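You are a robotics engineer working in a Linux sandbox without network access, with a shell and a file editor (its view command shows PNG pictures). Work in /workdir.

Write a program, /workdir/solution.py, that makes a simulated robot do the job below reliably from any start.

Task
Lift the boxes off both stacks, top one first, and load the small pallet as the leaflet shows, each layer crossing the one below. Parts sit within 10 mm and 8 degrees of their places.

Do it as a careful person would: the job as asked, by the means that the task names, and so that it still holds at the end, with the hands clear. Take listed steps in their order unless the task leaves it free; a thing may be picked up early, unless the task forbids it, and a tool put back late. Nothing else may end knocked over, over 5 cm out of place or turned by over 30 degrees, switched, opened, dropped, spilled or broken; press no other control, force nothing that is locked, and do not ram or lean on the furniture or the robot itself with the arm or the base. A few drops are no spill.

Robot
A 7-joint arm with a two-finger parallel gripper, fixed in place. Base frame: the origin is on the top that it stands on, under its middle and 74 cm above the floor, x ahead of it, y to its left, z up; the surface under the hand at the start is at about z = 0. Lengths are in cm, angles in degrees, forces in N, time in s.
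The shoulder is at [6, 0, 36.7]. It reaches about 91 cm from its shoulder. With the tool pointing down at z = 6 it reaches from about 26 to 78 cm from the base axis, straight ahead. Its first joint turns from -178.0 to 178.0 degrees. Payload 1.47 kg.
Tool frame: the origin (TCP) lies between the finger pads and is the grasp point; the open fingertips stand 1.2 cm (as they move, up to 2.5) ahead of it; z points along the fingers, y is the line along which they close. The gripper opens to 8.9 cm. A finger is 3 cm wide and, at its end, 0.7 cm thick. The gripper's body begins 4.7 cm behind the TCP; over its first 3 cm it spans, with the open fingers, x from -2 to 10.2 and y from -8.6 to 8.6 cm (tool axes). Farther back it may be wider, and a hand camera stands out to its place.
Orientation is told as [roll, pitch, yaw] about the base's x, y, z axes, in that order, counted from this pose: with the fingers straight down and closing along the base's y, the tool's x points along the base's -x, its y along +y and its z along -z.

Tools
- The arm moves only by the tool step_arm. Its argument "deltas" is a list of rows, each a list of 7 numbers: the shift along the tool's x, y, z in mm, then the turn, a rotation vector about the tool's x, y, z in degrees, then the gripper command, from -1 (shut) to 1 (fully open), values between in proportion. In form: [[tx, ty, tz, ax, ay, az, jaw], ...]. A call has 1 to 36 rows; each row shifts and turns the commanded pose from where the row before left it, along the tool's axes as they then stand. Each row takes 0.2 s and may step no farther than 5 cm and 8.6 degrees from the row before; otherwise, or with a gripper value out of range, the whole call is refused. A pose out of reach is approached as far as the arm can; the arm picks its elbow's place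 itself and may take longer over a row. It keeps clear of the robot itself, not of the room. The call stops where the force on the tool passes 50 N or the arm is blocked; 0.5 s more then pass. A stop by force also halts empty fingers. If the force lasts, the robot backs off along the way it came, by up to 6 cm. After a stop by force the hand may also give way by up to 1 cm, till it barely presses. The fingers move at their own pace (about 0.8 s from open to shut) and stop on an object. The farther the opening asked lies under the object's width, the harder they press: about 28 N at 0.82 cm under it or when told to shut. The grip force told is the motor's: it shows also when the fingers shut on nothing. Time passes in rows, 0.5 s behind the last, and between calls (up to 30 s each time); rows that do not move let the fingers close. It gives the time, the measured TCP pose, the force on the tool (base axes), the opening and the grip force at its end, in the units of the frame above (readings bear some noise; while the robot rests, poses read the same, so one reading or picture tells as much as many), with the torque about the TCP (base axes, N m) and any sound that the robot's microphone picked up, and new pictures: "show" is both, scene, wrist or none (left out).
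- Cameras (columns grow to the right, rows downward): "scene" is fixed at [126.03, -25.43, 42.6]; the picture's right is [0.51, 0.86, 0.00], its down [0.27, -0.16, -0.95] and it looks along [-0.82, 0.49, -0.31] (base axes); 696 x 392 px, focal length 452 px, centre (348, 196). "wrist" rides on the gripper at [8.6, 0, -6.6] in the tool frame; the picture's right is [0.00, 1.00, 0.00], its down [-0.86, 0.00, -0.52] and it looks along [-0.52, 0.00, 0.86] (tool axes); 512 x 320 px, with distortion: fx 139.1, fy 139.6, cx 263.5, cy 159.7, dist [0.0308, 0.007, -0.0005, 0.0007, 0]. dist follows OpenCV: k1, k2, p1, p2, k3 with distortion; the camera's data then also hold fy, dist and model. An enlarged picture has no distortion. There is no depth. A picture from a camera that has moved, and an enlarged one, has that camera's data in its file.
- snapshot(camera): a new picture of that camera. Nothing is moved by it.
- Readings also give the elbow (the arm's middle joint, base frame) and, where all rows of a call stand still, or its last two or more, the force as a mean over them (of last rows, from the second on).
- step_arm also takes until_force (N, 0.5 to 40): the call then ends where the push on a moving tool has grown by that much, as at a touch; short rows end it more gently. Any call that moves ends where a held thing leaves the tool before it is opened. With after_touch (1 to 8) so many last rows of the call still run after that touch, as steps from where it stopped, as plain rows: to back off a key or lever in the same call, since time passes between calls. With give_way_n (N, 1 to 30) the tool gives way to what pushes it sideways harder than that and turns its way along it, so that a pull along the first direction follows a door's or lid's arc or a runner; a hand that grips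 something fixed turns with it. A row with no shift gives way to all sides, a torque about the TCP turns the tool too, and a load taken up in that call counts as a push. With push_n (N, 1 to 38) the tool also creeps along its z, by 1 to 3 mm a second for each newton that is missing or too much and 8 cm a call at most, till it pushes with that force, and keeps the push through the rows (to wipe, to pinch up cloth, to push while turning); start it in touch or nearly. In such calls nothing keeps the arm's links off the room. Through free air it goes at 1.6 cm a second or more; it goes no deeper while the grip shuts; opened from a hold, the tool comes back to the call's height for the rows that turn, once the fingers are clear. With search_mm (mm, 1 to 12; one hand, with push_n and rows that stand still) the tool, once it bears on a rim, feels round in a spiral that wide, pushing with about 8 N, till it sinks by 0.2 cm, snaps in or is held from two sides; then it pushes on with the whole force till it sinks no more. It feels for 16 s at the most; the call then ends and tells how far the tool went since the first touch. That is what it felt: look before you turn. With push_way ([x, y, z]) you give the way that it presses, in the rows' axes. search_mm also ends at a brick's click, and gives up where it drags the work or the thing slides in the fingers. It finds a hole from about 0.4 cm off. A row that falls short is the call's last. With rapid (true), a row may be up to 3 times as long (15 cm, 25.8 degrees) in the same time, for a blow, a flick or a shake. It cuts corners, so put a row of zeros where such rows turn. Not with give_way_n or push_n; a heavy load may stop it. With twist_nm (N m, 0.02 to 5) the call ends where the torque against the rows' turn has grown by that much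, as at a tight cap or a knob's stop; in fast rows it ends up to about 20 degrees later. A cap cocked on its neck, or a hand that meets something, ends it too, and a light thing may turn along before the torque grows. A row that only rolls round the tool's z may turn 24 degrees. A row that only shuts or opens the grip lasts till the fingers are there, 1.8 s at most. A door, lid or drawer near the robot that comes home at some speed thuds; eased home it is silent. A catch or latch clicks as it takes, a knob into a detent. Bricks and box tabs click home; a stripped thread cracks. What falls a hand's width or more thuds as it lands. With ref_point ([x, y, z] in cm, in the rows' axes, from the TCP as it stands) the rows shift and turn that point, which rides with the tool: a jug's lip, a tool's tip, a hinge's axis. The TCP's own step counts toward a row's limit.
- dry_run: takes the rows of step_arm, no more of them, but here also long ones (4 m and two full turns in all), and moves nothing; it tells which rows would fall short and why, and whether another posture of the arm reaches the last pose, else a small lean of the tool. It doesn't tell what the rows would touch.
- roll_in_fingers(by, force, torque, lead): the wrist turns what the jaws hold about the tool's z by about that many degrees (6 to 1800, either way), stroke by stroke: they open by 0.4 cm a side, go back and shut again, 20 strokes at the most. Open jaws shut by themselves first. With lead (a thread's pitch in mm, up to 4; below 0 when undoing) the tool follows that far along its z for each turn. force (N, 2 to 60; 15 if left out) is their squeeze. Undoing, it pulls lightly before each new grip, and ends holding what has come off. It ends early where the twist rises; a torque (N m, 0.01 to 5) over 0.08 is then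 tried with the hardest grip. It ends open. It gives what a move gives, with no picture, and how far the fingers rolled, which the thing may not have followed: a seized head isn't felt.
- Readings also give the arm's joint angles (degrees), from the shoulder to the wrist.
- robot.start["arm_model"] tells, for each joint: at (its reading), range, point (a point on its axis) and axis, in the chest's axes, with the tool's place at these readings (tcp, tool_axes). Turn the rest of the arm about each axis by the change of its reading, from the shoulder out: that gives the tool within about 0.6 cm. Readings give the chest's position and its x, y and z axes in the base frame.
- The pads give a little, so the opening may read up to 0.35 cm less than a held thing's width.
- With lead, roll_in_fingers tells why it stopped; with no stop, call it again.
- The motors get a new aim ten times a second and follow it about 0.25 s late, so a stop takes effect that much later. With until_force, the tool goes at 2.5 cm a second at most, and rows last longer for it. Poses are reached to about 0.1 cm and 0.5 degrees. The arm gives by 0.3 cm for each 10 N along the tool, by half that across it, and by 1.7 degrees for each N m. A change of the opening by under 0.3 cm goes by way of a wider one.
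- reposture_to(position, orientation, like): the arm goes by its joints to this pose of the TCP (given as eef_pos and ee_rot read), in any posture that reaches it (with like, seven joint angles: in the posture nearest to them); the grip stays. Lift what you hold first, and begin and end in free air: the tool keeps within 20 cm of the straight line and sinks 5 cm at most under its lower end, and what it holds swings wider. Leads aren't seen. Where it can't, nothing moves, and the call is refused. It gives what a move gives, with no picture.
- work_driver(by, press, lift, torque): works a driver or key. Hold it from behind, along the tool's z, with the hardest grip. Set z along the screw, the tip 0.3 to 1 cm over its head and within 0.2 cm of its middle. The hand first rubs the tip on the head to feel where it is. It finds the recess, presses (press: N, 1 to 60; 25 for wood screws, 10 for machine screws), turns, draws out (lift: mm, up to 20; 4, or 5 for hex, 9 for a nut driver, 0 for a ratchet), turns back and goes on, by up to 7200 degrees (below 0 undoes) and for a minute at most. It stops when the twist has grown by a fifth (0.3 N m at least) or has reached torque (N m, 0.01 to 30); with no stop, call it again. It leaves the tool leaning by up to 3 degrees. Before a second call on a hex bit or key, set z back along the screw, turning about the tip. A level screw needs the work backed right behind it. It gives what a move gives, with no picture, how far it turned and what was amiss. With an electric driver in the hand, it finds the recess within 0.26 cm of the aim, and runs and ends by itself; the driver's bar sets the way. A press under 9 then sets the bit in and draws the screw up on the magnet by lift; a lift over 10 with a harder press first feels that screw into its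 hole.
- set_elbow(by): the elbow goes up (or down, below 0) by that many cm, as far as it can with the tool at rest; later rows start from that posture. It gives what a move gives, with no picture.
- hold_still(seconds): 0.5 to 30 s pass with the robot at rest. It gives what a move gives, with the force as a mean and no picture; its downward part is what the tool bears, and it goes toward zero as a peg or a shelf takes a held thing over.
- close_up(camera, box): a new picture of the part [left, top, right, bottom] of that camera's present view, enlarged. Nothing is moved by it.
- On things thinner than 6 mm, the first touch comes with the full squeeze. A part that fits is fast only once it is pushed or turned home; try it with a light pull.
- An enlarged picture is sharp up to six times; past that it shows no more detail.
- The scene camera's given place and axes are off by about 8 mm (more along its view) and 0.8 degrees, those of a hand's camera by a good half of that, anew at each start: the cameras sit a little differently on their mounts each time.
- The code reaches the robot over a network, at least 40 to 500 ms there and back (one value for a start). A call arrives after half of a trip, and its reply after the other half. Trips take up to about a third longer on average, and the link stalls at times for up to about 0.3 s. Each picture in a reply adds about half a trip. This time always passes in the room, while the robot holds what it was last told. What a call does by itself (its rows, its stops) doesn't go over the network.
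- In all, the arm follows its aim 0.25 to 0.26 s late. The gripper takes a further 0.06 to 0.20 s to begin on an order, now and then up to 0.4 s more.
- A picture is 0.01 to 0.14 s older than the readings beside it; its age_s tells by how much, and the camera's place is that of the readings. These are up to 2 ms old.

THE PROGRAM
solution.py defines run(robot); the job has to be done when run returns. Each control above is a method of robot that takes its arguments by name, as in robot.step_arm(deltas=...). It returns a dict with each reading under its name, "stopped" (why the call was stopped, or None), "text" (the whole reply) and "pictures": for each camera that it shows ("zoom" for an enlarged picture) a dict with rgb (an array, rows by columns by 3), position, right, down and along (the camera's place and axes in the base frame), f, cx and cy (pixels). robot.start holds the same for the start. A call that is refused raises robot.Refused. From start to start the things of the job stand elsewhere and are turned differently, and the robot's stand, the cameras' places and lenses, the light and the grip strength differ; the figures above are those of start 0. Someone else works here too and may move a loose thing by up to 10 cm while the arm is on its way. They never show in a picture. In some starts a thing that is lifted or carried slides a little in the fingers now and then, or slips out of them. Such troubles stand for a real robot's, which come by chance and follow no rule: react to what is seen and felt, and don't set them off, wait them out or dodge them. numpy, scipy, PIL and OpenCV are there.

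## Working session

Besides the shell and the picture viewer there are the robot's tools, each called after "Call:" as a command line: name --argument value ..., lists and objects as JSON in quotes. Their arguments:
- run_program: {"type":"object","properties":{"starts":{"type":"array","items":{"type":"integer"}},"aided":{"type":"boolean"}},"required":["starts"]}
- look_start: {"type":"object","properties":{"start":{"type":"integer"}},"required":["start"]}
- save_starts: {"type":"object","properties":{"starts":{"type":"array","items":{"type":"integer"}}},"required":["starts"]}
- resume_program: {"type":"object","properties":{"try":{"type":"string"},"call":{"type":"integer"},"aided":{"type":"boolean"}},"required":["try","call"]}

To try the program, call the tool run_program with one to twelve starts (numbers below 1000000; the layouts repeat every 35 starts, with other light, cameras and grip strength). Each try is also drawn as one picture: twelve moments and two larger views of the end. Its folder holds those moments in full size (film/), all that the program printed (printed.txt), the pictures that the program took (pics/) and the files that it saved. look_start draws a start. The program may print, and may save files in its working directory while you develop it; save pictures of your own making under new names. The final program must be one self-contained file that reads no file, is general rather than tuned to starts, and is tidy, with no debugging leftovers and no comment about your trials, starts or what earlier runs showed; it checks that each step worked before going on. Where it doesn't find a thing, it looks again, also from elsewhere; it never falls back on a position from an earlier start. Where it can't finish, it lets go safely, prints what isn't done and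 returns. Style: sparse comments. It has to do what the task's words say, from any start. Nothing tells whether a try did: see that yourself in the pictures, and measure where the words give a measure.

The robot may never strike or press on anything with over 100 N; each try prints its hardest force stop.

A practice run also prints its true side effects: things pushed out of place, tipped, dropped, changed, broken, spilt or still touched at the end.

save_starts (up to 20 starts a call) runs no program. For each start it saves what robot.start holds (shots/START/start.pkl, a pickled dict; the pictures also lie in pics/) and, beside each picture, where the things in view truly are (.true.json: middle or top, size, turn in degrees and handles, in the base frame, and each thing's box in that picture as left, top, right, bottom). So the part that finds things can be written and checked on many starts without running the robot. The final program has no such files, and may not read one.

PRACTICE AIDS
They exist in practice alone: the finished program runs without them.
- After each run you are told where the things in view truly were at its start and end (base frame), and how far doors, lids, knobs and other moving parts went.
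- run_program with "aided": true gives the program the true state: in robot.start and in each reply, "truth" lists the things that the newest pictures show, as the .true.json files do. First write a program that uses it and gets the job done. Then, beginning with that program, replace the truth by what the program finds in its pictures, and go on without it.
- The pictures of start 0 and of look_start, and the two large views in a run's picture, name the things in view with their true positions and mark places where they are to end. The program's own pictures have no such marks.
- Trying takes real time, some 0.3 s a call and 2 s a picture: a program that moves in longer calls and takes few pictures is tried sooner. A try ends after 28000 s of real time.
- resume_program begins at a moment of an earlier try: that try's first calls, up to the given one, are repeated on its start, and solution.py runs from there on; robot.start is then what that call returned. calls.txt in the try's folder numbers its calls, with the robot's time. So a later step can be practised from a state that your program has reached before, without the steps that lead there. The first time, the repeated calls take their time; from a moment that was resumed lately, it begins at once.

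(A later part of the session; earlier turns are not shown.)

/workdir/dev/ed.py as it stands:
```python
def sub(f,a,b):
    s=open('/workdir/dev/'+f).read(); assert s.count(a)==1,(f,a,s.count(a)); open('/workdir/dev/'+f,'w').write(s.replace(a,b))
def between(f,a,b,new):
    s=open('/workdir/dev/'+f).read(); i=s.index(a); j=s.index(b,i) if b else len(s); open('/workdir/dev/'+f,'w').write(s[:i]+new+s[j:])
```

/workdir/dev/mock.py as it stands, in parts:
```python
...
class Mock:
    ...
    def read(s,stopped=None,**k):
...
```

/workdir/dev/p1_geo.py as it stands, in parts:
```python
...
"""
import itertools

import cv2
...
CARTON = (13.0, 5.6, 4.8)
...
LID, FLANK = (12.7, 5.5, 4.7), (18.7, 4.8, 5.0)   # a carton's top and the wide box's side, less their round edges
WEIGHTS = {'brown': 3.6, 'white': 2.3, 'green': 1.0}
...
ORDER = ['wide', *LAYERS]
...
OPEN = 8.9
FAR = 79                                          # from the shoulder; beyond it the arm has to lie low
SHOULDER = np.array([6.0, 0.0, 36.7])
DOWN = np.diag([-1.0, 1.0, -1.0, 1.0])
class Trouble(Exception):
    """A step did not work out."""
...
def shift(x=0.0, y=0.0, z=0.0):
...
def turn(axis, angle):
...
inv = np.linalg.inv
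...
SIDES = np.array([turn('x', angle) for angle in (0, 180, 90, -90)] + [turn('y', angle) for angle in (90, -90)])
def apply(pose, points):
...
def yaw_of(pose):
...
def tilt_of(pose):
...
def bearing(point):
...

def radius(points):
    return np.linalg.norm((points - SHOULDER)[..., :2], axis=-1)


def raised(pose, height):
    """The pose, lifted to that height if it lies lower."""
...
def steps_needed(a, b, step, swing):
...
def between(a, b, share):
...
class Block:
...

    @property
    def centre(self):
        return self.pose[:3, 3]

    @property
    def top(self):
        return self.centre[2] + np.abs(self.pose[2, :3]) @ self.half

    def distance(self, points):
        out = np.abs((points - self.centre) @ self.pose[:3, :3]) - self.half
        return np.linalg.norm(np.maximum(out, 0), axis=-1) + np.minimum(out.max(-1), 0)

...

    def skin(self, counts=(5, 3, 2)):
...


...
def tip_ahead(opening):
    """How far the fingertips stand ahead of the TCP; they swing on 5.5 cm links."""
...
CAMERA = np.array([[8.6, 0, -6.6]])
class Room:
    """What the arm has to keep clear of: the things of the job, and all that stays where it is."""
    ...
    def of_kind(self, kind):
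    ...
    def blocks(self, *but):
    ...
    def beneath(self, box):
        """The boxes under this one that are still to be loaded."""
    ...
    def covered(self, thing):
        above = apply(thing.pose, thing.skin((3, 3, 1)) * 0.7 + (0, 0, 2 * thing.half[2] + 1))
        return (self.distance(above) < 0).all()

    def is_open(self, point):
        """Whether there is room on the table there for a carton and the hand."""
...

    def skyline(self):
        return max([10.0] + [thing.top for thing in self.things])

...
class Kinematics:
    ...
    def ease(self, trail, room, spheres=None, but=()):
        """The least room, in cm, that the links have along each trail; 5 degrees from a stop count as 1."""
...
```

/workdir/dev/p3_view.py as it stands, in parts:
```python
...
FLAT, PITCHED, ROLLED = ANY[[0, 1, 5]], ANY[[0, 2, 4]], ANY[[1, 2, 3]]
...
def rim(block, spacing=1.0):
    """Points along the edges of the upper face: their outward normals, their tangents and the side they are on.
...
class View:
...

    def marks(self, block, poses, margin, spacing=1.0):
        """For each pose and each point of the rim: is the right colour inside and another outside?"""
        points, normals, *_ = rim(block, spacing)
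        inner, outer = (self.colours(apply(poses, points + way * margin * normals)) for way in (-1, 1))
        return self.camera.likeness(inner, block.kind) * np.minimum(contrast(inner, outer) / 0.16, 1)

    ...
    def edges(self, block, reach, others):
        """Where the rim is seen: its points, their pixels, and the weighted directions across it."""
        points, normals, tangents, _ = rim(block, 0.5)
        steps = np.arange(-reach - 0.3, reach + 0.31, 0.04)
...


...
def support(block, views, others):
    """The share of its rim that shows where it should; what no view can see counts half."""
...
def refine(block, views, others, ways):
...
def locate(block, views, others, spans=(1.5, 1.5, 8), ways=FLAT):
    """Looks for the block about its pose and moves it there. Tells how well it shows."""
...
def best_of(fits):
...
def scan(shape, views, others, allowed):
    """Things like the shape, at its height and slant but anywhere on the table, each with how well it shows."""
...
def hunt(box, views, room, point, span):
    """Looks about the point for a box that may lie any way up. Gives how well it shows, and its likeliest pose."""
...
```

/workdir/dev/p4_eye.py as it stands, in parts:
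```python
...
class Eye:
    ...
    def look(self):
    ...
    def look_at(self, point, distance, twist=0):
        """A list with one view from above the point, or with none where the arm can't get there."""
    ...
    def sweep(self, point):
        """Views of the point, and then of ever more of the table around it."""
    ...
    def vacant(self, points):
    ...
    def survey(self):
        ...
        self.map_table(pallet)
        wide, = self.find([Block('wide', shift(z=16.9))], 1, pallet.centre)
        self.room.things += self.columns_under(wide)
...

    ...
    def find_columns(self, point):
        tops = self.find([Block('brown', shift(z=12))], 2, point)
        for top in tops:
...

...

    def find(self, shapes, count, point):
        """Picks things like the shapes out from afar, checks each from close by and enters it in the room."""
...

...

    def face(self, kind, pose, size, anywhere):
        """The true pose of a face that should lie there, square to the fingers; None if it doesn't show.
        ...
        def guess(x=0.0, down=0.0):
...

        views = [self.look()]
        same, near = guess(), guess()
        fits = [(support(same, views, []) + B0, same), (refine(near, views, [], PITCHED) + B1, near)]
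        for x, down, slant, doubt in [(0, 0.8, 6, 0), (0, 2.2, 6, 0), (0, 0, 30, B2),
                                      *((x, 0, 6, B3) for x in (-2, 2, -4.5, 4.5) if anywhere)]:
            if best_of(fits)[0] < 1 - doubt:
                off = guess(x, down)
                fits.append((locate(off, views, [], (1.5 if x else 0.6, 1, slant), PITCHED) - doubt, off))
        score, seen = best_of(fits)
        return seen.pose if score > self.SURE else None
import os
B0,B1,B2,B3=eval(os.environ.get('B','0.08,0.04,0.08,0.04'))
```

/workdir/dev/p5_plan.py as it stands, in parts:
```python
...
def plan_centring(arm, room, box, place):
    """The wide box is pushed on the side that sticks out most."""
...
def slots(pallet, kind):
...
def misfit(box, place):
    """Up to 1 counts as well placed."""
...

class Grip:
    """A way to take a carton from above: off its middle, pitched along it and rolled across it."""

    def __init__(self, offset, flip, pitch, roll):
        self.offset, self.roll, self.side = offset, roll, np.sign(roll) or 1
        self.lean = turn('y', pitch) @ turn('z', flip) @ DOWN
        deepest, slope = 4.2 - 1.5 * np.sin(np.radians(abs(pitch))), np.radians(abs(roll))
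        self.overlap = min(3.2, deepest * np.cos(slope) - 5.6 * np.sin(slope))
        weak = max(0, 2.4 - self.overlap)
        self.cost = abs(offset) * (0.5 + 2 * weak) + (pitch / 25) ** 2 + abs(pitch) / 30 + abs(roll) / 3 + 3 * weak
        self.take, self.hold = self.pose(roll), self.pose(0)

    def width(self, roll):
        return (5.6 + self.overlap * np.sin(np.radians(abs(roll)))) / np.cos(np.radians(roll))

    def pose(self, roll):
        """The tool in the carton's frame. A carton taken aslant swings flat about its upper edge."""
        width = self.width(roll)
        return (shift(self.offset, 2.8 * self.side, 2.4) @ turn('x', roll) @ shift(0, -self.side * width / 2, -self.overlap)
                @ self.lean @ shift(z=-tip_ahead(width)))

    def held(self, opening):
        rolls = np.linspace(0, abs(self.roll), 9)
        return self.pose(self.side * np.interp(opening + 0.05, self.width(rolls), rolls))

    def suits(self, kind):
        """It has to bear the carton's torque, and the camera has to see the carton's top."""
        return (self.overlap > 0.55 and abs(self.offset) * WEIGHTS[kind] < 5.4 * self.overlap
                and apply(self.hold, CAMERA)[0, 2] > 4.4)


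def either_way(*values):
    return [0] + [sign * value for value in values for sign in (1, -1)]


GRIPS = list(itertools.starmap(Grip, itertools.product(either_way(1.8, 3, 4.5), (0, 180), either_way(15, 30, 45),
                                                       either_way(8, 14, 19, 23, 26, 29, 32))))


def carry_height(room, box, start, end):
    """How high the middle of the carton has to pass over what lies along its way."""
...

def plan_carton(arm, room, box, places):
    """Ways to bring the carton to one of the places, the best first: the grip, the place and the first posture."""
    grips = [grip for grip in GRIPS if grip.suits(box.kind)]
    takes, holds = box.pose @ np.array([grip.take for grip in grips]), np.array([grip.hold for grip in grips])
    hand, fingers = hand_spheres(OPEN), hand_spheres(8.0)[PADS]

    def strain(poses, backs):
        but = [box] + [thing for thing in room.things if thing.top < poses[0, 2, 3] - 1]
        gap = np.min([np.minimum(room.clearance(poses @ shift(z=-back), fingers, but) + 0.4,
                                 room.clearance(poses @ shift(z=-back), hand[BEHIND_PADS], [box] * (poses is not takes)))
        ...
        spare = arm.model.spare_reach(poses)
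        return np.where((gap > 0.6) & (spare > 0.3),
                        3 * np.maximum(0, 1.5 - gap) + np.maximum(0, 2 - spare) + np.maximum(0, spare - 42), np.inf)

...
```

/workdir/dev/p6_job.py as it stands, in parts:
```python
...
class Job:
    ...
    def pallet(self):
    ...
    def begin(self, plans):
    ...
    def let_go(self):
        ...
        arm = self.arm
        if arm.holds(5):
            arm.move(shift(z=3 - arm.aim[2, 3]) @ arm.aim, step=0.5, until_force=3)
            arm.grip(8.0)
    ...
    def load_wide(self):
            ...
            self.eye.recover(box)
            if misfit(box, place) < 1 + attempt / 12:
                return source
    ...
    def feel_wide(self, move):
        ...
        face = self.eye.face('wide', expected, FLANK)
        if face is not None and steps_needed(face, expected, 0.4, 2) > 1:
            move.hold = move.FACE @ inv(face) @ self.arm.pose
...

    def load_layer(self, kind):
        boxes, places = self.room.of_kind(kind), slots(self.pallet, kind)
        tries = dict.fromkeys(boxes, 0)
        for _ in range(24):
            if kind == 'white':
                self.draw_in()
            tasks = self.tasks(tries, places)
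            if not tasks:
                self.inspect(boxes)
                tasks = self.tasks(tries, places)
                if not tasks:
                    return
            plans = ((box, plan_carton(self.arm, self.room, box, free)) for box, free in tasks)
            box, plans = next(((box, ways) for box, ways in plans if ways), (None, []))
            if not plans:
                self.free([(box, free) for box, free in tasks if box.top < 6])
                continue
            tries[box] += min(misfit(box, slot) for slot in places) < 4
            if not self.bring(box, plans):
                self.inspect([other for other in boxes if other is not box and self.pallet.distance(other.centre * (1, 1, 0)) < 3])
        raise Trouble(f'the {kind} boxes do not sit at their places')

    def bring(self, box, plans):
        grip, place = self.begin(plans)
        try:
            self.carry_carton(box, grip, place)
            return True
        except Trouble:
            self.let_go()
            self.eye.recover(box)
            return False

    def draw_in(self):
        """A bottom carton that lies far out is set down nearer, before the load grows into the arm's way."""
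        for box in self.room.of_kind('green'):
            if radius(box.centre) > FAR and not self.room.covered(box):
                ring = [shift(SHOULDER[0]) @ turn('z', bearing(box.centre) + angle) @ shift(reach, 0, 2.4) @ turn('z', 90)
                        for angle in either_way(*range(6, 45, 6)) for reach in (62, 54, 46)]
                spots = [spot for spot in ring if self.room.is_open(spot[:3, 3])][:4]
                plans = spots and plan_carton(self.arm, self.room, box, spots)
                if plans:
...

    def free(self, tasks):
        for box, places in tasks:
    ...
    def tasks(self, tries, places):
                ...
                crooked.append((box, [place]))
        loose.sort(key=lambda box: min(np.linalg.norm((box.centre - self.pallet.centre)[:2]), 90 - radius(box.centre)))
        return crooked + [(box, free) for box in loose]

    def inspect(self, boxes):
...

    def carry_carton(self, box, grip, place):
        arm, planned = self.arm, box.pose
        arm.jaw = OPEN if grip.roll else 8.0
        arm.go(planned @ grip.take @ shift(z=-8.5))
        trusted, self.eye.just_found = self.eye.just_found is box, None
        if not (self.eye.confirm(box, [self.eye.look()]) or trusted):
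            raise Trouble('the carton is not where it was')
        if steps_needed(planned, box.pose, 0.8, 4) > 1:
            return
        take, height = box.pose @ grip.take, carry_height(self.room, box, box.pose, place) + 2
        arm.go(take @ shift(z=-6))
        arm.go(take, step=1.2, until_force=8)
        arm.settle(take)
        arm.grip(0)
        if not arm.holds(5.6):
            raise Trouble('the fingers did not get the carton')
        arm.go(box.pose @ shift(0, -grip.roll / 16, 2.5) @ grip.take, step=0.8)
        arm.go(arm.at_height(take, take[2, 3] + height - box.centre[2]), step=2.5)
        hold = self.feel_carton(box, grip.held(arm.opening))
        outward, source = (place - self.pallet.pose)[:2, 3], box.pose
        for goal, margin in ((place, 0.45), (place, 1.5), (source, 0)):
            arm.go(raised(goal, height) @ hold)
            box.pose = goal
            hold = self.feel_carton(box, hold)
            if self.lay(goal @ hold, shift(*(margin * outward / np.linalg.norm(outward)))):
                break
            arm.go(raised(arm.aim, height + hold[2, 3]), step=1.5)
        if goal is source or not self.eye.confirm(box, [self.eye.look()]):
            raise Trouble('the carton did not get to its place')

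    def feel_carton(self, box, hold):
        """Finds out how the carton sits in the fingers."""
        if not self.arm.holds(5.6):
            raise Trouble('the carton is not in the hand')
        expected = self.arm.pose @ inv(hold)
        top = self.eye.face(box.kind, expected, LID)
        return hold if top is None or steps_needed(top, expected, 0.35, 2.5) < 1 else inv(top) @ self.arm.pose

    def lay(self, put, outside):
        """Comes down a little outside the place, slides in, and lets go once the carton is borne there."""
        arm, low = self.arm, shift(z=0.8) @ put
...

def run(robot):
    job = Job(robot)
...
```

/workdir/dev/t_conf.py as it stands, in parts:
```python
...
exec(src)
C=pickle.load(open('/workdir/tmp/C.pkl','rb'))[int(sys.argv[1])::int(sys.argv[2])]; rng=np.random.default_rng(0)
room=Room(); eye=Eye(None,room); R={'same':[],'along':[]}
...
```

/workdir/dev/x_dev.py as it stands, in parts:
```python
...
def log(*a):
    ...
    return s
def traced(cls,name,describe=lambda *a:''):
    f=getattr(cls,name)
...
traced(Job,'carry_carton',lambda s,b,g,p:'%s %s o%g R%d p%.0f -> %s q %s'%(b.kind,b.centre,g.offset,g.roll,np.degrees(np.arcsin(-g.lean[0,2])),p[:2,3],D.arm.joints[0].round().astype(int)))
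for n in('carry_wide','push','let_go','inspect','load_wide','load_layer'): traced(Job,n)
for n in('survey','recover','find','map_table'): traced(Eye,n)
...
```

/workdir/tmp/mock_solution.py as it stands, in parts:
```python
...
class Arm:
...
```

```bash
cd /workdir/dev; python3 - <<'E'
from ed import *
# ---- geometry
sub('p1_geo.py','''    def distance(self, points):
        out =''','''    @property
    def tumbled(self):
        return tilt_of(self.pose) > 35

    def distance(self, points):
        out =''')
sub('p1_geo.py','''        above = apply(thing.pose, thing.skin((3, 3, 1)) * 0.7 + (0, 0, 2 * thing.half[2] + 1))
        return (self.distance(above) < 0).all()''','''        above = apply(thing.pose, thing.skin((5, 3, 1)) * (0.8, 0.7, 0) + (0, 0, thing.half[2] + 1.5))
        return not thing.tumbled and (self.distance(above, [thing]) < 0).any()''')
between('p1_geo.py','    def is_open(self','    def skyline','''    def open_places(self, near):
        """A few places where the table has room for a carton and the hand."""
        ring = [shift(SHOULDER[0]) @ turn('z', bearing(near) + angle) @ shift(reach, 0, 2.4) @ turn('z', 90)
                for angle in either_way(*range(6, 80, 6)) for reach in (62, 54, 46)]
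        return [place for place in ring if min(block.distance(place[:3, 3]) for block in self.blocks()) > 11
                and (np.linalg.norm((self.bare - place[:3, 3])[:, :2], axis=1) < 8).sum() > 185][:4]

''')
sub('p5_plan.py','''def either_way(*values):
    return [0] + [sign * value for value in values for sign in (1, -1)]


''','')
sub('p1_geo.py','''def radius(points):''','''def either_way(*values):
    return [0] + [sign * value for value in values for sign in (1, -1)]


def radius(points):''')
# ---- eye
between('p4_eye.py','    def find(self','    def face(self','''    def find(self, shape, count, point):
        """Picks things like the shape out from afar, checks each from close by and enters it in the room."""
        found, more = [], self.sweep(point)
        while True:
            hits = scan(shape, self.views[-8:], self.room.blocks(), self.vacant) if self.views else []
            for score, block in hits[:count + 1]:
                if score > 0.5 and self.vacant(block.centre) and (self.check(block) or self.check(block, 90)):
                    self.room.things.append(block)
                    found.append(block)
                    if len(found) == count:
                        return found
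            self.views.append(next(more, None))
            if self.views[-1] is None:
                raise Trouble(f'a {shape.kind} box was not found')

    def look_down(self, point, distance, twist=0, offsets=((0, 6), (0, -6))):
        """Views from above the point and a little aside of it."""
        distance, frame = max(distance, self.room.skyline() + 10 - point[2]), turn('z', bearing(point))[:3, :2]
        return [view for offset in offsets for view in self.look_at(point + frame @ offset, distance, twist)]

    def look_round(self, point):
        return self.look_down(point, 22, offsets=((0, 14), (13, 4), (2, -14), (-13, -3), (0, 0)))

    def check(self, box, twist=0, least=SURE):
        views = self.look_down(box.centre, 20 + box.half[1], twist)
        self.views += views
        return bool(views) and self.confirm(box, views, least)

    def confirm(self, box, views, least=SURE):
        """Tells whether the box shows about where it is thought to be, and if so puts its pose right."""
        seen, others = Block(box.kind, box.pose), self.room.blocks(box)
        fits = [(locate(seen, views, others), seen)]
        for along in (-6, -3, 3, 6) if fits[0][0] < 0.85 else ():
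            slid = Block(box.kind, seen.pose @ shift(along))
            fits.append((locate(slid, views, others) - 0.05, slid))
        score, seen = best_of(fits)
        if score > least:
            box.pose = seen.pose
        return score > least

    def recover(self, box):
        """Finds a box again that may have been moved or have fallen."""
        self.views, self.just_found = [], box
        if tilt_of(box.pose) < 1 and self.check(box, least=0.85):
            return
        for offset in (0, 0), (0, 22), (0, -22), (20, 0), (-20, 0):
            point = box.centre + turn('z', bearing(box.centre))[:3, :2] @ offset
            views = self.look_round(point)
            score, seen = hunt(box, views, self.room, point, 26) if views else (0, box)
            if score > 0.5:
                if np.linalg.norm((seen.centre - point)[:2]) > 6:
                    views = self.look_round(seen.centre) or views
                score, seen = hunt(box, views, self.room, seen.centre, 4)
            if score > self.SURE:
                return self.enter(box, seen, views)
        raise Trouble(f'a {box.kind} box was not found')

    def enter(self, box, seen, views):
        """Takes over the pose in which a lost box was seen; what it stood on may have gone along."""
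        below, before = self.room.beneath(box), box.pose
        floors = np.array([0] + [thing.top for thing in self.room.things if thing is not box]) + box.half[2]
        level = floors[np.abs(floors - seen.centre[2]).argmin()]
        box.pose = shift(*seen.centre[:2], level) @ turn('z', yaw_of(seen.pose))
        if steps_needed(box.pose, seen.pose, 0.8, 8) > 1 or not self.confirm(box, views):
            box.pose = seen.pose
        elif self.room.distance(apply(box.pose, box.skin((5, 3, 1)) * 0.5 - (0, 0, 3)), [box]).min() > 0.3:
            for thing in below:
                thing.pose = box.pose @ inv(before) @ thing.pose

''')
sub('p4_eye.py',"self.find([Block('wide', shift(z=16.9))], 1,","self.find(Block('wide', shift(z=16.9)), 1,")
sub('p4_eye.py',"self.find([Block('brown', shift(z=12))], 2,","self.find(Block('brown', shift(z=12)), 2,")
between('p4_eye.py','        views = [self.look()]\n        same',None,'''        views = [self.look()]
        same, near = guess(), guess()
        fits = [(support(same, views, []) + 0.08, same), (refine(near, views, [], PITCHED) + 0.04, near)]
        for x, down, slant, doubt in [(0, 0.8, 6, 0), (0, 2.2, 6, 0), (0, 0, 30, 0.04),
                                      *((x, 0, 6, 0.04) for x in (-2, 2, -4.5, 4.5) if anywhere)]:
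            if best_of(fits)[0] < 1 - doubt:
                off = guess(x, down)
                score = locate(off, views, [], (1.5 if x else 0.6, 1, slant), PITCHED)
                fits.append((score - doubt - 0.005 * min(tilt_of(inv(pose) @ off.pose), 10), off))
        score, seen = best_of(fits)
        return seen.pose if score > self.SURE else None
''')
sub('p4_eye.py',"def face(self, kind, pose, size, anywhere):","def face(self, kind, pose, size, anywhere=False):")
# ---- plans
between('p5_plan.py','class Grip:','def plan_carton','''class Grip:
    """A way to take a carton from above, with one of its sides up: off its middle, pitched along it, rolled across it."""

    def __init__(self, side, offset, flip, pitch, roll):
        self.frame, self.offset, self.roll, self.hand = inv(side), offset, roll, np.sign(roll) or 1
        self.length, self.breadth, self.height = np.abs(side[:3, :3]) @ CARTON
        self.lean = turn('y', pitch) @ turn('z', flip) @ DOWN
        deepest, slope = 4.2 - 1.5 * np.sin(np.radians(abs(pitch))), np.radians(abs(roll))
        self.overlap = min(3.2, deepest * np.cos(slope) - self.breadth * np.sin(slope))
        weak = max(0, 2.4 - self.overlap)
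        self.cost = abs(offset) * (0.5 + 2 * weak) + (pitch / 25) ** 2 + abs(pitch) / 30 + abs(roll) / 3 + 3 * weak
        self.take, self.hold = self.pose(roll), self.pose(0)
        self.lifted = shift(*(self.frame[:3, 1:3] @ (-roll / 16, 2.5))) @ self.take

    def width(self, roll):
        return (self.breadth + self.overlap * np.sin(np.radians(abs(roll)))) / np.cos(np.radians(roll))

    def pose(self, roll):
        """The tool in the carton's frame. A carton taken aslant swings flat about its upper edge."""
        width = self.width(roll)
        return (self.frame @ shift(self.offset, self.hand * self.breadth / 2, self.height / 2) @ turn('x', roll)
                @ shift(0, -self.hand * width / 2, -self.overlap) @ self.lean @ shift(z=-tip_ahead(width)))

    def held(self, opening):
        rolls = np.linspace(0, abs(self.roll), 9)
        return self.pose(self.hand * np.interp(opening + 0.05, self.width(rolls), rolls))

    def suits(self, box):
        """It has to bear the carton's torque, and the camera has to see an upright carton's top."""
        return (self.overlap > 0.55 and abs(self.offset) < min(5.4 * self.overlap / WEIGHTS[box.kind], self.length / 2 - 1.5)
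                and (box.tumbled or apply(self.hold, CAMERA)[0, 2] > 4.4))


@functools.cache
def grips_for(side, across):
    return [Grip(turn('z', across) @ SIDES[side], *way) for way in itertools.product(
        either_way(1.8, 3, 4.5), (0, 180), either_way(15, 30, 45), either_way(8, 14, 19, 23, 26, 29, 32))]


def carry_height(room, box, start, end):
    """How high the middle of the carton has to pass over what lies along its way."""
    way = np.array([(*point, z) for point in np.linspace(start[:2, 3], end[:2, 3], 16) for z in range(2, 28, 4)])
    near = [block.top for block in room.blocks(box) if block.top < 35 and block.distance(way).min() < 9]
    return max(near + [start[2, 3] - 2.4, end[2, 3] - 2.4]) + (9.5 if box.tumbled else 4.9)


''')
sub('p1_geo.py','import itertools\n','import functools\nimport itertools\n')
sub('p5_plan.py','''    grips = [grip for grip in GRIPS if grip.suits(box.kind)]
''','''    sides = np.flatnonzero(SIDES[:, 2, :3] @ box.pose[2, :3] > 0.55) if box.tumbled else [0]
    grips = [grip for side in sides for across in (0, 90)[:1 + (side > 3)] for grip in grips_for(side, across) if grip.suits(box)]
''')
sub('p5_plan.py','''        return np.where((gap > 0.6) & (spare > 0.3),
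''','''        return np.where((gap > 0.6) & (spare > 0.3) & (poses[:, 2, 2] < -0.4),
''')
sub('p5_plan.py','''        but = [box] + [thing for thing in room.things if thing.top < poses[0, 2, 3] - 1]
''','''        but = [box] + [thing for thing in room.things if thing.top < poses[0, 2, 3] - 1 and not box.tumbled]
''')
between('p5_plan.py','def plan_carton','    sides = np.flat','''def plan_carton(arm, room, box, places):
    """Ways to bring the carton to one of the places, the best first: the grip, the place and the first posture."""
    if not places:
        return []
''')
open('p5_plan.py','a').write('''

def plan_setting_down(arm, room, box):
    """Ways to set a carton on the open table: upright, or else on end, which is half way there, or else as it lies."""
    places, side = room.open_places(box.centre), SIDES[(SIDES[:, 2, :3] @ box.pose[2, :3]).argmax()]
    for rest in (SIDES[0], SIDES[4], side)[:3 if box.tumbled else 1]:
        rise = shift(z=np.abs(rest[2, :3]) @ box.half - box.half[2])
        plans = plan_carton(arm, room, box, [place @ rise @ turn('z', angle) @ rest
                                             for place in places for angle in range(0, 360 if box.tumbled else 90, 90)])
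        if plans:
            return plans
    return []
''')
# ---- job
sub('p6_job.py',"if misfit(box, place) < 1 + attempt / 12:","if misfit(box, place) < 1 + attempt / 7:")
sub('p6_job.py',"if face is not None and steps_needed(face, expected, 0.4, 2) > 1:","if face is not None and steps_needed(face, expected, 1.2, 4) > 1:")
sub('p6_job.py',"        if arm.holds(5):\n            arm.move(shift(z=3","        if arm.holds(4.8):\n            arm.move(shift(z=3")
between('p6_job.py','    def load_layer','    def free(','''    def load_layer(self, kind):
        boxes, places = self.room.of_kind(kind), slots(self.pallet, kind)
        tries = dict.fromkeys(boxes, 0)
        for _ in range(24):
            if kind == 'white':
                self.draw_in()
            tasks = self.tasks(tries, places)
            if not tasks:
                self.inspect(boxes)
                tasks = self.tasks(tries, places)
                if not tasks:
                    return
            box, plans = self.choose(tasks)
            if not plans:
                self.free([(box, free) for box, free in tasks if box.top < 6])
                continue
            tries[box] += min(misfit(box, slot) for slot in places) < 4
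            if not self.bring(box, plans):
                self.inspect([other for other in boxes if other is not box and self.pallet.distance(other.centre * (1, 1, 0)) < 3])
        raise Trouble(f'the {kind} boxes do not sit at their places')

    def choose(self, tasks):
        """The first carton that can go to a place, or else one that can be set down to be gripped anew."""
        for (box, places), direct in [(task, direct) for direct in (True, False) for task in tasks]:
            if direct and not box.tumbled:
                plans = plan_carton(self.arm, self.room, box, places)
            else:
                plans = plan_setting_down(self.arm, self.room, box)
            if plans:
                return box, plans
        return None, []

    def bring(self, box, plans):
        grip, place = self.begin(plans)
        try:
            (self.turn_carton if box.tumbled else self.carry_carton)(box, grip, place)
            return True
        except Trouble:
            if self.arm.jaw == 0 and np.linalg.norm((self.arm.pose[:3, 3] - box.centre)[:2]) > 9:
                box.pose = shift(*self.arm.pose[:2, 3], box.centre[2]) @ turn('z', yaw_of(box.pose))
            self.let_go()
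            self.eye.recover(box)
            return False

    def draw_in(self):
        """A bottom carton that lies far out is set down nearer, before the load grows into the arm's way."""
        for box in self.room.of_kind('green'):
            if radius(box.centre) > FAR and not self.room.covered(box):
                plans = plan_setting_down(self.arm, self.room, box)
                if plans:
                    self.bring(box, plans)

''')
sub('p6_job.py','''        loose.sort(key=lambda box: min(np.linalg.norm((box.centre - self.pallet.centre)[:2]), 90 - radius(box.centre)))
        return crooked + [(box, free) for box in loose]''','''        loose.sort(key=lambda box: min(np.linalg.norm((box.centre - self.pallet.centre)[:2]), 90 - radius(box.centre)))
        tasks = crooked + [(box, free) for box in loose]
        return sorted(tasks, key=lambda task: self.room.covered(task[0]) - (tilt_of(task[0].pose) > 5))''')
between('p6_job.py','    def carry_carton','def run(','''    def carry_carton(self, box, grip, place):
        arm, planned = self.arm, box.pose
        self.hover(box, grip)
        trusted, self.eye.just_found = self.eye.just_found is box, None
        if not (self.eye.confirm(box, [self.eye.look()]) or trusted):
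            raise Trouble('the carton is not where it was')
        if steps_needed(planned, box.pose, 0.8, 4) > 1:
            return
        height = self.pick(box, grip, place)
        hold = self.feel_carton(box, grip.held(arm.opening), anywhere=True)
        outward, source = (place - self.pallet.pose)[:2, 3], box.pose
        for goal, margin in ((place, 0.45), (place, 1.5), (source, 0)):
            arm.go(raised(goal, height) @ hold)
            box.pose = goal
            hold = self.feel_carton(box, hold)
            if self.lay(goal @ hold, shift(*(margin * outward / np.linalg.norm(outward)))):
                break
            arm.go(raised(arm.aim, height + hold[2, 3]), step=1.5)
        if goal is source or not self.eye.confirm(box, [self.eye.look()]):
            raise Trouble('the carton did not get to its place')

    def turn_carton(self, box, grip, place):
        arm = self.arm
        self.hover(box, grip)
        height = self.pick(box, grip, place)
        put = place @ grip.held(arm.opening)
        arm.go(shift(z=height - place[2, 3]) @ put, step=2)
        box.pose = place
        arm.move(shift(z=-2) @ put, step=0.5, until_force=2.5)
        arm.grip(8.0)
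        arm.go(arm.aim @ shift(z=-8), step=1.5)
        self.eye.recover(box)

    def hover(self, box, grip):
        self.arm.jaw = OPEN if grip.roll or tilt_of(box.pose) > 1 else 8.0
        self.arm.go(box.pose @ grip.take @ shift(z=-8.5))

    def pick(self, box, grip, place):
        """Grips the carton and lifts it. Gives the height at which its middle is to pass."""
        arm, take, height = self.arm, box.pose @ grip.take, carry_height(self.room, box, box.pose, place) + 2
        arm.go(take @ shift(z=-6))
        arm.go(take, step=1.2, until_force=8)
        arm.settle(take)
        arm.grip(0)
        if not arm.holds(grip.breadth):
            raise Trouble('the fingers did not get the carton')
        arm.go(box.pose @ grip.lifted, step=0.8)
        arm.go(arm.at_height(take, take[2, 3] + height - box.centre[2]), step=2.5)
        return height

    def feel_carton(self, box, hold, anywhere=False):
        """Finds out how the carton sits in the fingers."""
        if not self.arm.holds(5.6):
            raise Trouble('the carton is not in the hand')
        expected = self.arm.pose @ inv(hold)
        top = self.eye.face(box.kind, expected, LID, anywhere)
        return hold if top is None or steps_needed(top, expected, 0.35, 2.5) < 1 else inv(top) @ self.arm.pose

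    def lay(self, put, outside):
        """Comes down a little outside the place, slides in, and lets go once the carton is borne there."""
        arm, low = self.arm, shift(z=0.8) @ put
        arm.go(raised(outside @ low, arm.aim[2, 3]))
        if not arm.move(outside @ low, step=1, until_force=5):
            if arm.aim[2, 3] > low[2, 3] + 2.5:
                return False
            low = raised(low, arm.aim[2, 3] + 0.6)
        if not arm.move(low, step=0.5, until_force=12):
            return False
        arm.settle(low)
        if arm.move(shift(z=-3) @ arm.aim, step=0.25, until_force=2.5):
            return False
        arm.grip(8.0)
        arm.go(put @ shift(z=-8), step=2)
        return True


''')
E
cat mock.py | head -150
```

```text
"""Crude kinematic stand-in with a ray-cast camera, to exercise rarely used paths offline."""
import sys,pickle,time,os,traceback
import numpy as np
src=open('/workdir/tmp/mock_solution.py').read(); exec(src); exec(open('/workdir/dev/x_layouts.py').read())
COL={'wide':(190,175,130),'brown':(180,142,95),'white':(215,215,208),'green':(68,122,85),'pallet':(170,158,134),'leaflet':(200,200,192),'table':(75,103,126),'plate':(40,40,42),'wall':(130,140,148)}
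NAME={'wide':'wide flat','brown':'brown g','white':'white c','green':'green f','pallet':'small pallet'}
class Mock:
    class Refused(Exception): pass
    def __init__(s,k,seed,events):
        s.rng=np.random.default_rng(seed); s.start=pickle.load(open(f'/workdir/shots/{k}/start.pkl','rb')); s.K=Kinematics(s.start); T=LAYOUTS[k]
        s.things=[Block(KIND[t['name'][:4]],shift(*t['centre'])@turn('z',t['yaw'])) for t in T if t['name'][:4] in KIND]
        s.pal=P=[t for t in s.things if t.kind=='pallet'][0]; bench=s.bench=shift(*P.centre[:2])@turn('z',yaw_of(P.pose)); L=[t for t in T if 'leaflet' in t['name']]
        lp=shift(*L[0]['centre'][:2])@turn('z',L[0]['yaw']) if L else bench@shift(16,30)
        s.fix=[Block('leaflet',lp@shift(0,-1.5,13.3)@turn('x',60)),Block('wall',bench@shift(0,61),(240,10,130)),Block('table',bench@shift(0,16,-2),(170,80,4))]
        s.q=np.array([s.start['joint angles']],float); s.aim=s.tool; s.open=OPEN; s.held=None; s.clock=0; s.events=dict(events); s.picks=0; s.notes=[]; s.due=None; s.worst=9
    tool=property(lambda s:s.K.forward(s.q)[0][0])
    def read(s,stopped=None,**k):
        t=s.tool; return dict(eef_pos=t[:3,3].round(2).tolist(),ee_rot=Rotation.from_matrix((t@DOWN)[:3,:3]).as_euler('xyz',degrees=True).tolist(),opening=s.open,stopped=stopped,clock=s.clock,contact_force=[0,0,0],truth=[dict(name=NAME[b.kind],centre=b.centre.copy(),yaw=yaw_of(b.pose),tilt=round(tilt_of(b.pose))) for b in s.things],**{'joint angles':s.q[0].tolist()},**k)
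    def gap(s,pts,but): return np.min([b.distance(pts) for b in s.things+s.fix if b not in but],0)
    def drop(s,b,roll=0):
        b.pose=shift(*b.centre)@turn('z',yaw_of(b.pose))@turn('x',90*round((np.degrees(np.arctan2(b.pose[2,1],b.pose[2,2]))+roll)/90))
        h=np.abs(b.pose[2,:3])@b.half
        for _ in range(60):
            pts=apply(b.pose,b.skin((9,5,5))*0.97)*(1,1,0); under=[(t.top,t) for t in s.things if t is not b and t.centre[2]<b.centre[2] and t.distance(pts+(0,0,t.centre[2])).min()<0]
            top,t=max(under,key=lambda u:u[0],default=(0,None))
            if t is None or min(u.distance(np.append(b.centre[:2],u.centre[2])) for z,u in under if z>top-0.5)<0.6: break
            d=(b.centre-t.centre)*(1,1,0); b.pose=shift(*d/np.linalg.norm(d)*0.5)@b.pose
        b.pose=shift(z=top+h-b.centre[2])@b.pose
    def jaws(s,w):
        t=s.tool
        if s.held and w>s.open+0.2:
            b=s.held[0]; s.held=None
            if b.kind=='wide' and tilt_of(b.pose)>5:
                far=apply(b.pose,b.skin((3,3,2))); c=apply(b.pose,np.array([[0,0,-2.5]]))[0]; low=far[np.argsort(far[:,2])[:3]].mean(0); d=(c-low)*(1,1,0); b.pose=shift(*(low+d/np.linalg.norm(d)*9.25+s.rng.normal(0,.3,3)+(0,0,3)))@turn('z',yaw_of(shift()@b.pose)); s.ghost=b
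            s.drop(b)
        if s.held: return
        if w<3:
            for b in s.things:
                p=apply(t,np.array([[0,y,tip_ahead(6)-0.3] for y in np.linspace(-s.open/2,s.open/2,41)])); ins=b.distance(p)<0
                if b.kind!='pallet' and ins.any() and not(ins[0] or ins[-1]):
                    ax=np.abs(t[:3,1]@b.pose[:3,:3]).argmax(); y=b.pose[:3,ax]*np.sign(b.pose[:3,ax]@t[:3,1]); R=np.eye(4); R[:3,:3]=Rotation.align_vectors([t[:3,1]],[y])[0].as_matrix()
                    c=b.centre.copy(); pose=shift(*c)@R@shift(*-c)@b.pose; rel=inv(t)@pose; rel[1,3]=0; s.held=(b,rel); s.open=2*b.half[ax]; s.picks+=1; s.due=s.events.pop(s.picks,None); s.since=0; s.lifted=False; return
        s.open=w
    ghost=None
    def put(s,pose):
        s.q=s.K.approach(s.q,pose[None],8)[0]
        if s.held: s.held[0].pose=s.tool@s.held[1]
    def touch(s):
        h=hand_spheres(s.open); but=[s.held[0]] if s.held else [s.ghost]; pts=apply(s.tool,h[:,:3]); g=(s.gap(pts,but)-h[:,3]).min()
        if s.held and s.lifted: b=s.held[0]; g=min(g,s.gap(apply(b.pose,b.skin((14,7,2))),but).min())
        return g
    def step_arm(s,deltas,until_force=None):
        assert 1<=len(deltas)<=36
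        for r in deltas:
            assert np.linalg.norm(r[:3])<=50 and np.linalg.norm(r[3:6])<=8.6 and abs(r[6])<=1.0001,r
            a=s.aim; b=a@nudge(np.r_[np.array(r[:3])/10,r[3:6]]); s.jaws((r[6]+1)/2*OPEN); n=int(np.linalg.norm(r[:3])/(1.5 if until_force else 15))+1; s.clock+=0.2
            for i in range(n):
                g0=s.touch() if until_force else 0; p0=s.tool; s.aim=between(a,b,(i+1)/n); s.put(s.aim); d=(s.tool-p0)[:3,3]
                if s.held: s.since+=np.linalg.norm(d); s.lifted|=s.since>6
                if until_force and until_force>=12 and not s.held and abs(d[2])<0.05:
                    h=hand_spheres(s.open); pts=apply(s.tool,h[:,:3])
                    for t in s.things:
                        if t.kind!='pallet' and (t.distance(pts)-h[:,3]).min()<0.05: t.pose=shift(*d[:2])@t.pose
                    continue
                g=s.touch()
                if until_force and g<-0.03 and g<g0: return s.read('force')
                if g<-0.5 and not until_force and s.worst>g+0.3: s.worst=g; s.notes.append('HIT %.1f at %.0fs'%(g,s.clock))
            if s.held and s.due and s.since>s.due[1]:
                e,_,*a=s.due; s.due=None; box=s.held[0]; s.notes.append('%s %s at %.0fs'%(e,box.kind,s.clock))
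                if e=='slide': s.held=(box,s.held[1]@shift(a[0],0,a[1])@turn('y',a[2]))
                else:
                    s.held=None; s.open=0.0; box.pose=shift(*s.rng.normal(0,1,2))@box.pose@turn('z',s.rng.normal(0,15)); s.drop(box,*a); s.notes[-1]+=' -> %s'%box.centre.round()
        s.clock+=0.6; return s.read()
    def reposture_to(s,position,orientation,like):
        for q in np.linspace(s.q[0],like,12):
            s.q=q[None]
            if s.touch()<-0.3: s.notes.append('HIT swing %.0fs'%s.clock); break
        s.q=np.array([like]); s.aim=s.tool; s.clock+=2.5; s.ghost=None
        for b in s.things:
            if 'move' in s.events and b.kind=='green' and b.top<6 and s.picks>=s.events['move'] and b.distance(s.aim[:3,3]*(1,1,0))<8:
                old=b.pose
                for _ in range(50):
                    b.pose=shift(*(turn('z',s.rng.uniform(0,360))[:3,0]*s.rng.uniform(4,10)))@old@turn('z',s.rng.normal(0,10))
                    if s.gap(apply(b.pose,b.skin((9,5,1))),[b]).min()>0.5 and STAND[0].distance(apply(b.pose,b.skin())).min()>0.5 and radius(b.centre)<83: s.notes.append('moved to %s'%b.centre.round()); break
                else: b.pose=old
                del s.events['move']
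        return s.read()
    def snapshot(s,camera): return s.read()
    def close_up(s,camera,box):
        t=s.tool; R=np.array([[0,1,0],[-.857,0,-.515],[-.515,0,.857]]).T; R=t[:3,:3]@R; e=apply(t,CAMERA)[0]; f=145.
        rays=plane(np.arange(512)-256.,np.arange(320)-160.,f).reshape(-1,3)@R.T; depth=np.full(len(rays),1e9); rgb=np.tile(np.float32([185,190,205]),(len(rays),1))
        P=s.pal; parts=[b for b in s.things if b is not P]+s.fix+STAND[:1]+[Block('pallet',P.pose@shift(x,0,1.3),(3.2,20,0.5)) for x in np.linspace(-8.4,8.4,5)]+[Block('plate',P.pose@shift(z=-1),(19,19,1))]
        for b in parts:
            o=(e-b.centre)@b.pose[:3,:3]; r=(rays@b.pose[:3,:3]).T+1e-9; a,c=(-b.half-o)[:,None]/r,(b.half-o)[:,None]/r; near=np.minimum(a,c); t0=near.max(0); hit=(t0<np.maximum(a,c).min(0))&(t0>0)&(t0<depth)
            depth[hit]=t0[hit]; ax=near[:,hit].argmax(0); rgb[hit]=np.array(COL[b.kind])*(0.55+0.45*np.abs(b.pose[2,ax]))[:,None]
        im=cv2.GaussianBlur(rgb.reshape(320,512,3),(0,0),0.6)+s.rng.normal(0,1.5,(320,512,3))
        return s.read(pictures={'zoom':dict(rgb=im.clip(0,255).astype(np.uint8),position=e,right=R[:,0],down=R[:,1],along=R[:,2],f=f,cx=256.,cy=160.)})
if __name__=='__main__':
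    ev=eval(sys.argv[1])
    for k in map(int,sys.argv[2:]):
        os.makedirs(f'/workdir/tmp/m{k}',exist_ok=True); os.chdir(f'/workdir/tmp/m{k}'); rng=np.random.default_rng(k+int(os.environ.get('SEED',0))); t=time.time()
        m=Mock(k%35,k,ev(rng) if callable(ev) else ev); run(m); L=open('log.txt').read().splitlines()
        v=[l for l in L if 'VERDICT' in l]; worst=max(float(x.split('/')[0]) for x in v[0].split(']')[1].split() if '/' in x) if v else -1
        print(k,'%.0fs'%(time.time()-t),'worst %.2f'%worst,'troubles',sum('!!' in l for l in L),'push',sum(' push ' in l for l in L),m.notes,flush=True)
```

```bash
cd /workdir/dev; python3 - <<'E'
from ed import *
sub('p3_view.py','''    def marks(self, block, poses, margin, spacing=1.0):
        """For each pose and each point of the rim: is the right colour inside and another outside?"""
        points, normals, *_ = rim(block, spacing)
''','''    def rim(self, block, poses, spacing):
        """The wide box is plain all over: of a side that is turned to the camera, the lower edge shows best."""
        points, normals, tangents, _ = rim(block, spacing)
        if block.kind == 'wide' and block.half[0] == block.half[1]:
            shown = ((apply(inv(poses), self.pose[None, :3, 3]) - points) * normals).sum(-1, keepdims=True) > 0
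            points = points - shown * block.half * (0, 0, 2)
        return points, normals, tangents

    def marks(self, block, poses, margin, spacing=1.0):
        """For each pose and each point of the rim: is the right colour inside and another outside?"""
        points, normals, _ = self.rim(block, poses, spacing)
''')
sub('p3_view.py',"points, normals, tangents, _ = rim(block, 0.5)","points, normals, tangents = self.rim(block, block.pose, 0.5)")
sub('t_conf.py',"; rng=np.random.default_rng(0)","; rng=np.random.default_rng(0); C=[c for c in C if len(sys.argv)<4 or c[1]['kind']==sys.argv[3] and tilt_of(c[1]['start'])<1]")
sub('x_dev.py',"for n in('carry_wide','push',","for n in('turn_carton','carry_wide','push',")
sub('x_dev.py',"def traced(cls",'''_hunt=hunt
def hunt(box,views,room,point,span):
    s,b=_hunt(box,views,room,point,span); c=views[0].camera
    log('    hunt',box.kind,'pic',[v.n for v in views],'span',span,'score %.2f'%s,b.centre,'up',b.pose[2,:3],truth_err(b.kind,b.pose))
    D.fits.append(dict(who='hunt',kind=box.kind,size=2*box.half,start=shift(*point),end=b.pose,pics=[v.n for v in views],others=[(o.kind,o.pose,2*o.half) for o in room.blocks(box)],spans=span,ways=None,mount=c.mount,cast=c.cast,sup=s))
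    return s,b
def traced(cls''')
E
cd ..; export OMP_NUM_THREADS=1; OLD=1 python3 dev/t_conf.py 0 1 wide > tmp/a.txt & python3 dev/t_conf.py 0 1 wide > tmp/b.txt; wait; cat tmp/a.txt tmp/b.txt
cat > tmp/t.py <<'E'
exec(open('/workdir/dev/rep.py').read().split("if __name__")[0])
P,FF=pickle.load(open(glob.glob('/workdir/runs/021*148/pics.pkl')[-1],'rb'))
F=[F for F in FF if F['pics']==[17,18]][0]
class R: start=pickle.load(open('/workdir/shots/8/start.pkl','rb'))
room=Room(); room.fixtures=[o for o in others_of(F) if o.kind not in ('pallet',*ORDER)]; box=Block('wide',F['end']); room.things=[o for o in others_of(F) if o.kind in ('pallet',*ORDER)]+[box]
arm=Arm(R,room); place=room.of_kind('pallet')[0].pose@shift(z=4.05)
_b=best_first
def best_first(arm,choices,*a,**k):
    print('choices',len(choices)); 
    if choices:
        w,t=arm.options([c[1] for c in choices]); print(w,arm.model.ease(t,room,a[1],a[0]))
    return _b(arm,choices,*a,**k)
for side in range(0,360,90):
    box.pose=place@turn('z',side)@shift(-0.8); print(side,box.centre,len(plan_centring(arm,room,box,place)))
print([(t.kind,t.centre,yaw_of(t.pose).round()) for t in room.things if t.kind in('brown','pallet')])
E
python3 tmp/t.py
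```

```text
021_start147 confirm<check wide [6, 7] True True 0.87 tilt 10/0
same 49 missed 0 wrong>0.55 1 wrong>1.2 0 tilted 1 [0.11 0.23]
along 22 missed 1 wrong>0.55 1 wrong>1.2 0 tilted 0 [0.13 0.41]
same 49 missed 0 wrong>0.55 0 wrong>1.2 0 tilted 0 [0.11 0.2 ]
along 22 missed 0 wrong>0.55 1 wrong>1.2 0 tilted 0 [0.12 0.45]
choices 6
[0 0 0 1 1 1 2 2 2 3 3 4 4 5 5] [ 1.53  1.53  1.53  0.71  0.71 -0.98  4.23  4.19  4.22  0.41  2.19  0.28  2.87  0.29  3.2 ]
0 [41.86  9.53  5.6 ] 11
choices 7
[0 0 0 1 1 1 2 2 2 3 3 3 4 4 4 5 5 5 6 6 6] [ 5.54  5.54  5.54  5.54  2.91  5.54  5.58  5.58  5.58  5.58  5.58  5.58  3.84  3.29  4.46  1.68  0.94  2.45  0.6  -0.06  1.38]
90 [42.99  9.53  5.6 ] 20
choices 0
180 [42.99 10.66  5.6 ] 0
choices 7
[0 0 0 1 1 1 2 2 2 3 3 3 4 4 4 5 5 5 6 6 6] [ 3.81  3.81  3.81  3.8   3.8   3.8   4.65  2.63  5.    5.09  5.08  5.    2.46  0.76  5.05  1.88  0.07  4.81  1.67 -0.23  4.73]
270 [41.86 10.66  5.6 ] 19
[('pallet', array([42.42, 10.1 ,  1.55]), np.float64(45.0)), ('brown', array([28.59, -6.49, 12.  ]), np.float64(149.0)), ('brown', array([ 23.86, -14.49,  12.  ]), np.float64(149.0)), ('brown', array([61.38, 12.04, 12.  ]), np.float64(134.0)), ('brown', array([57.69, 28.12, 12.  ]), np.float64(139.0))]
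```

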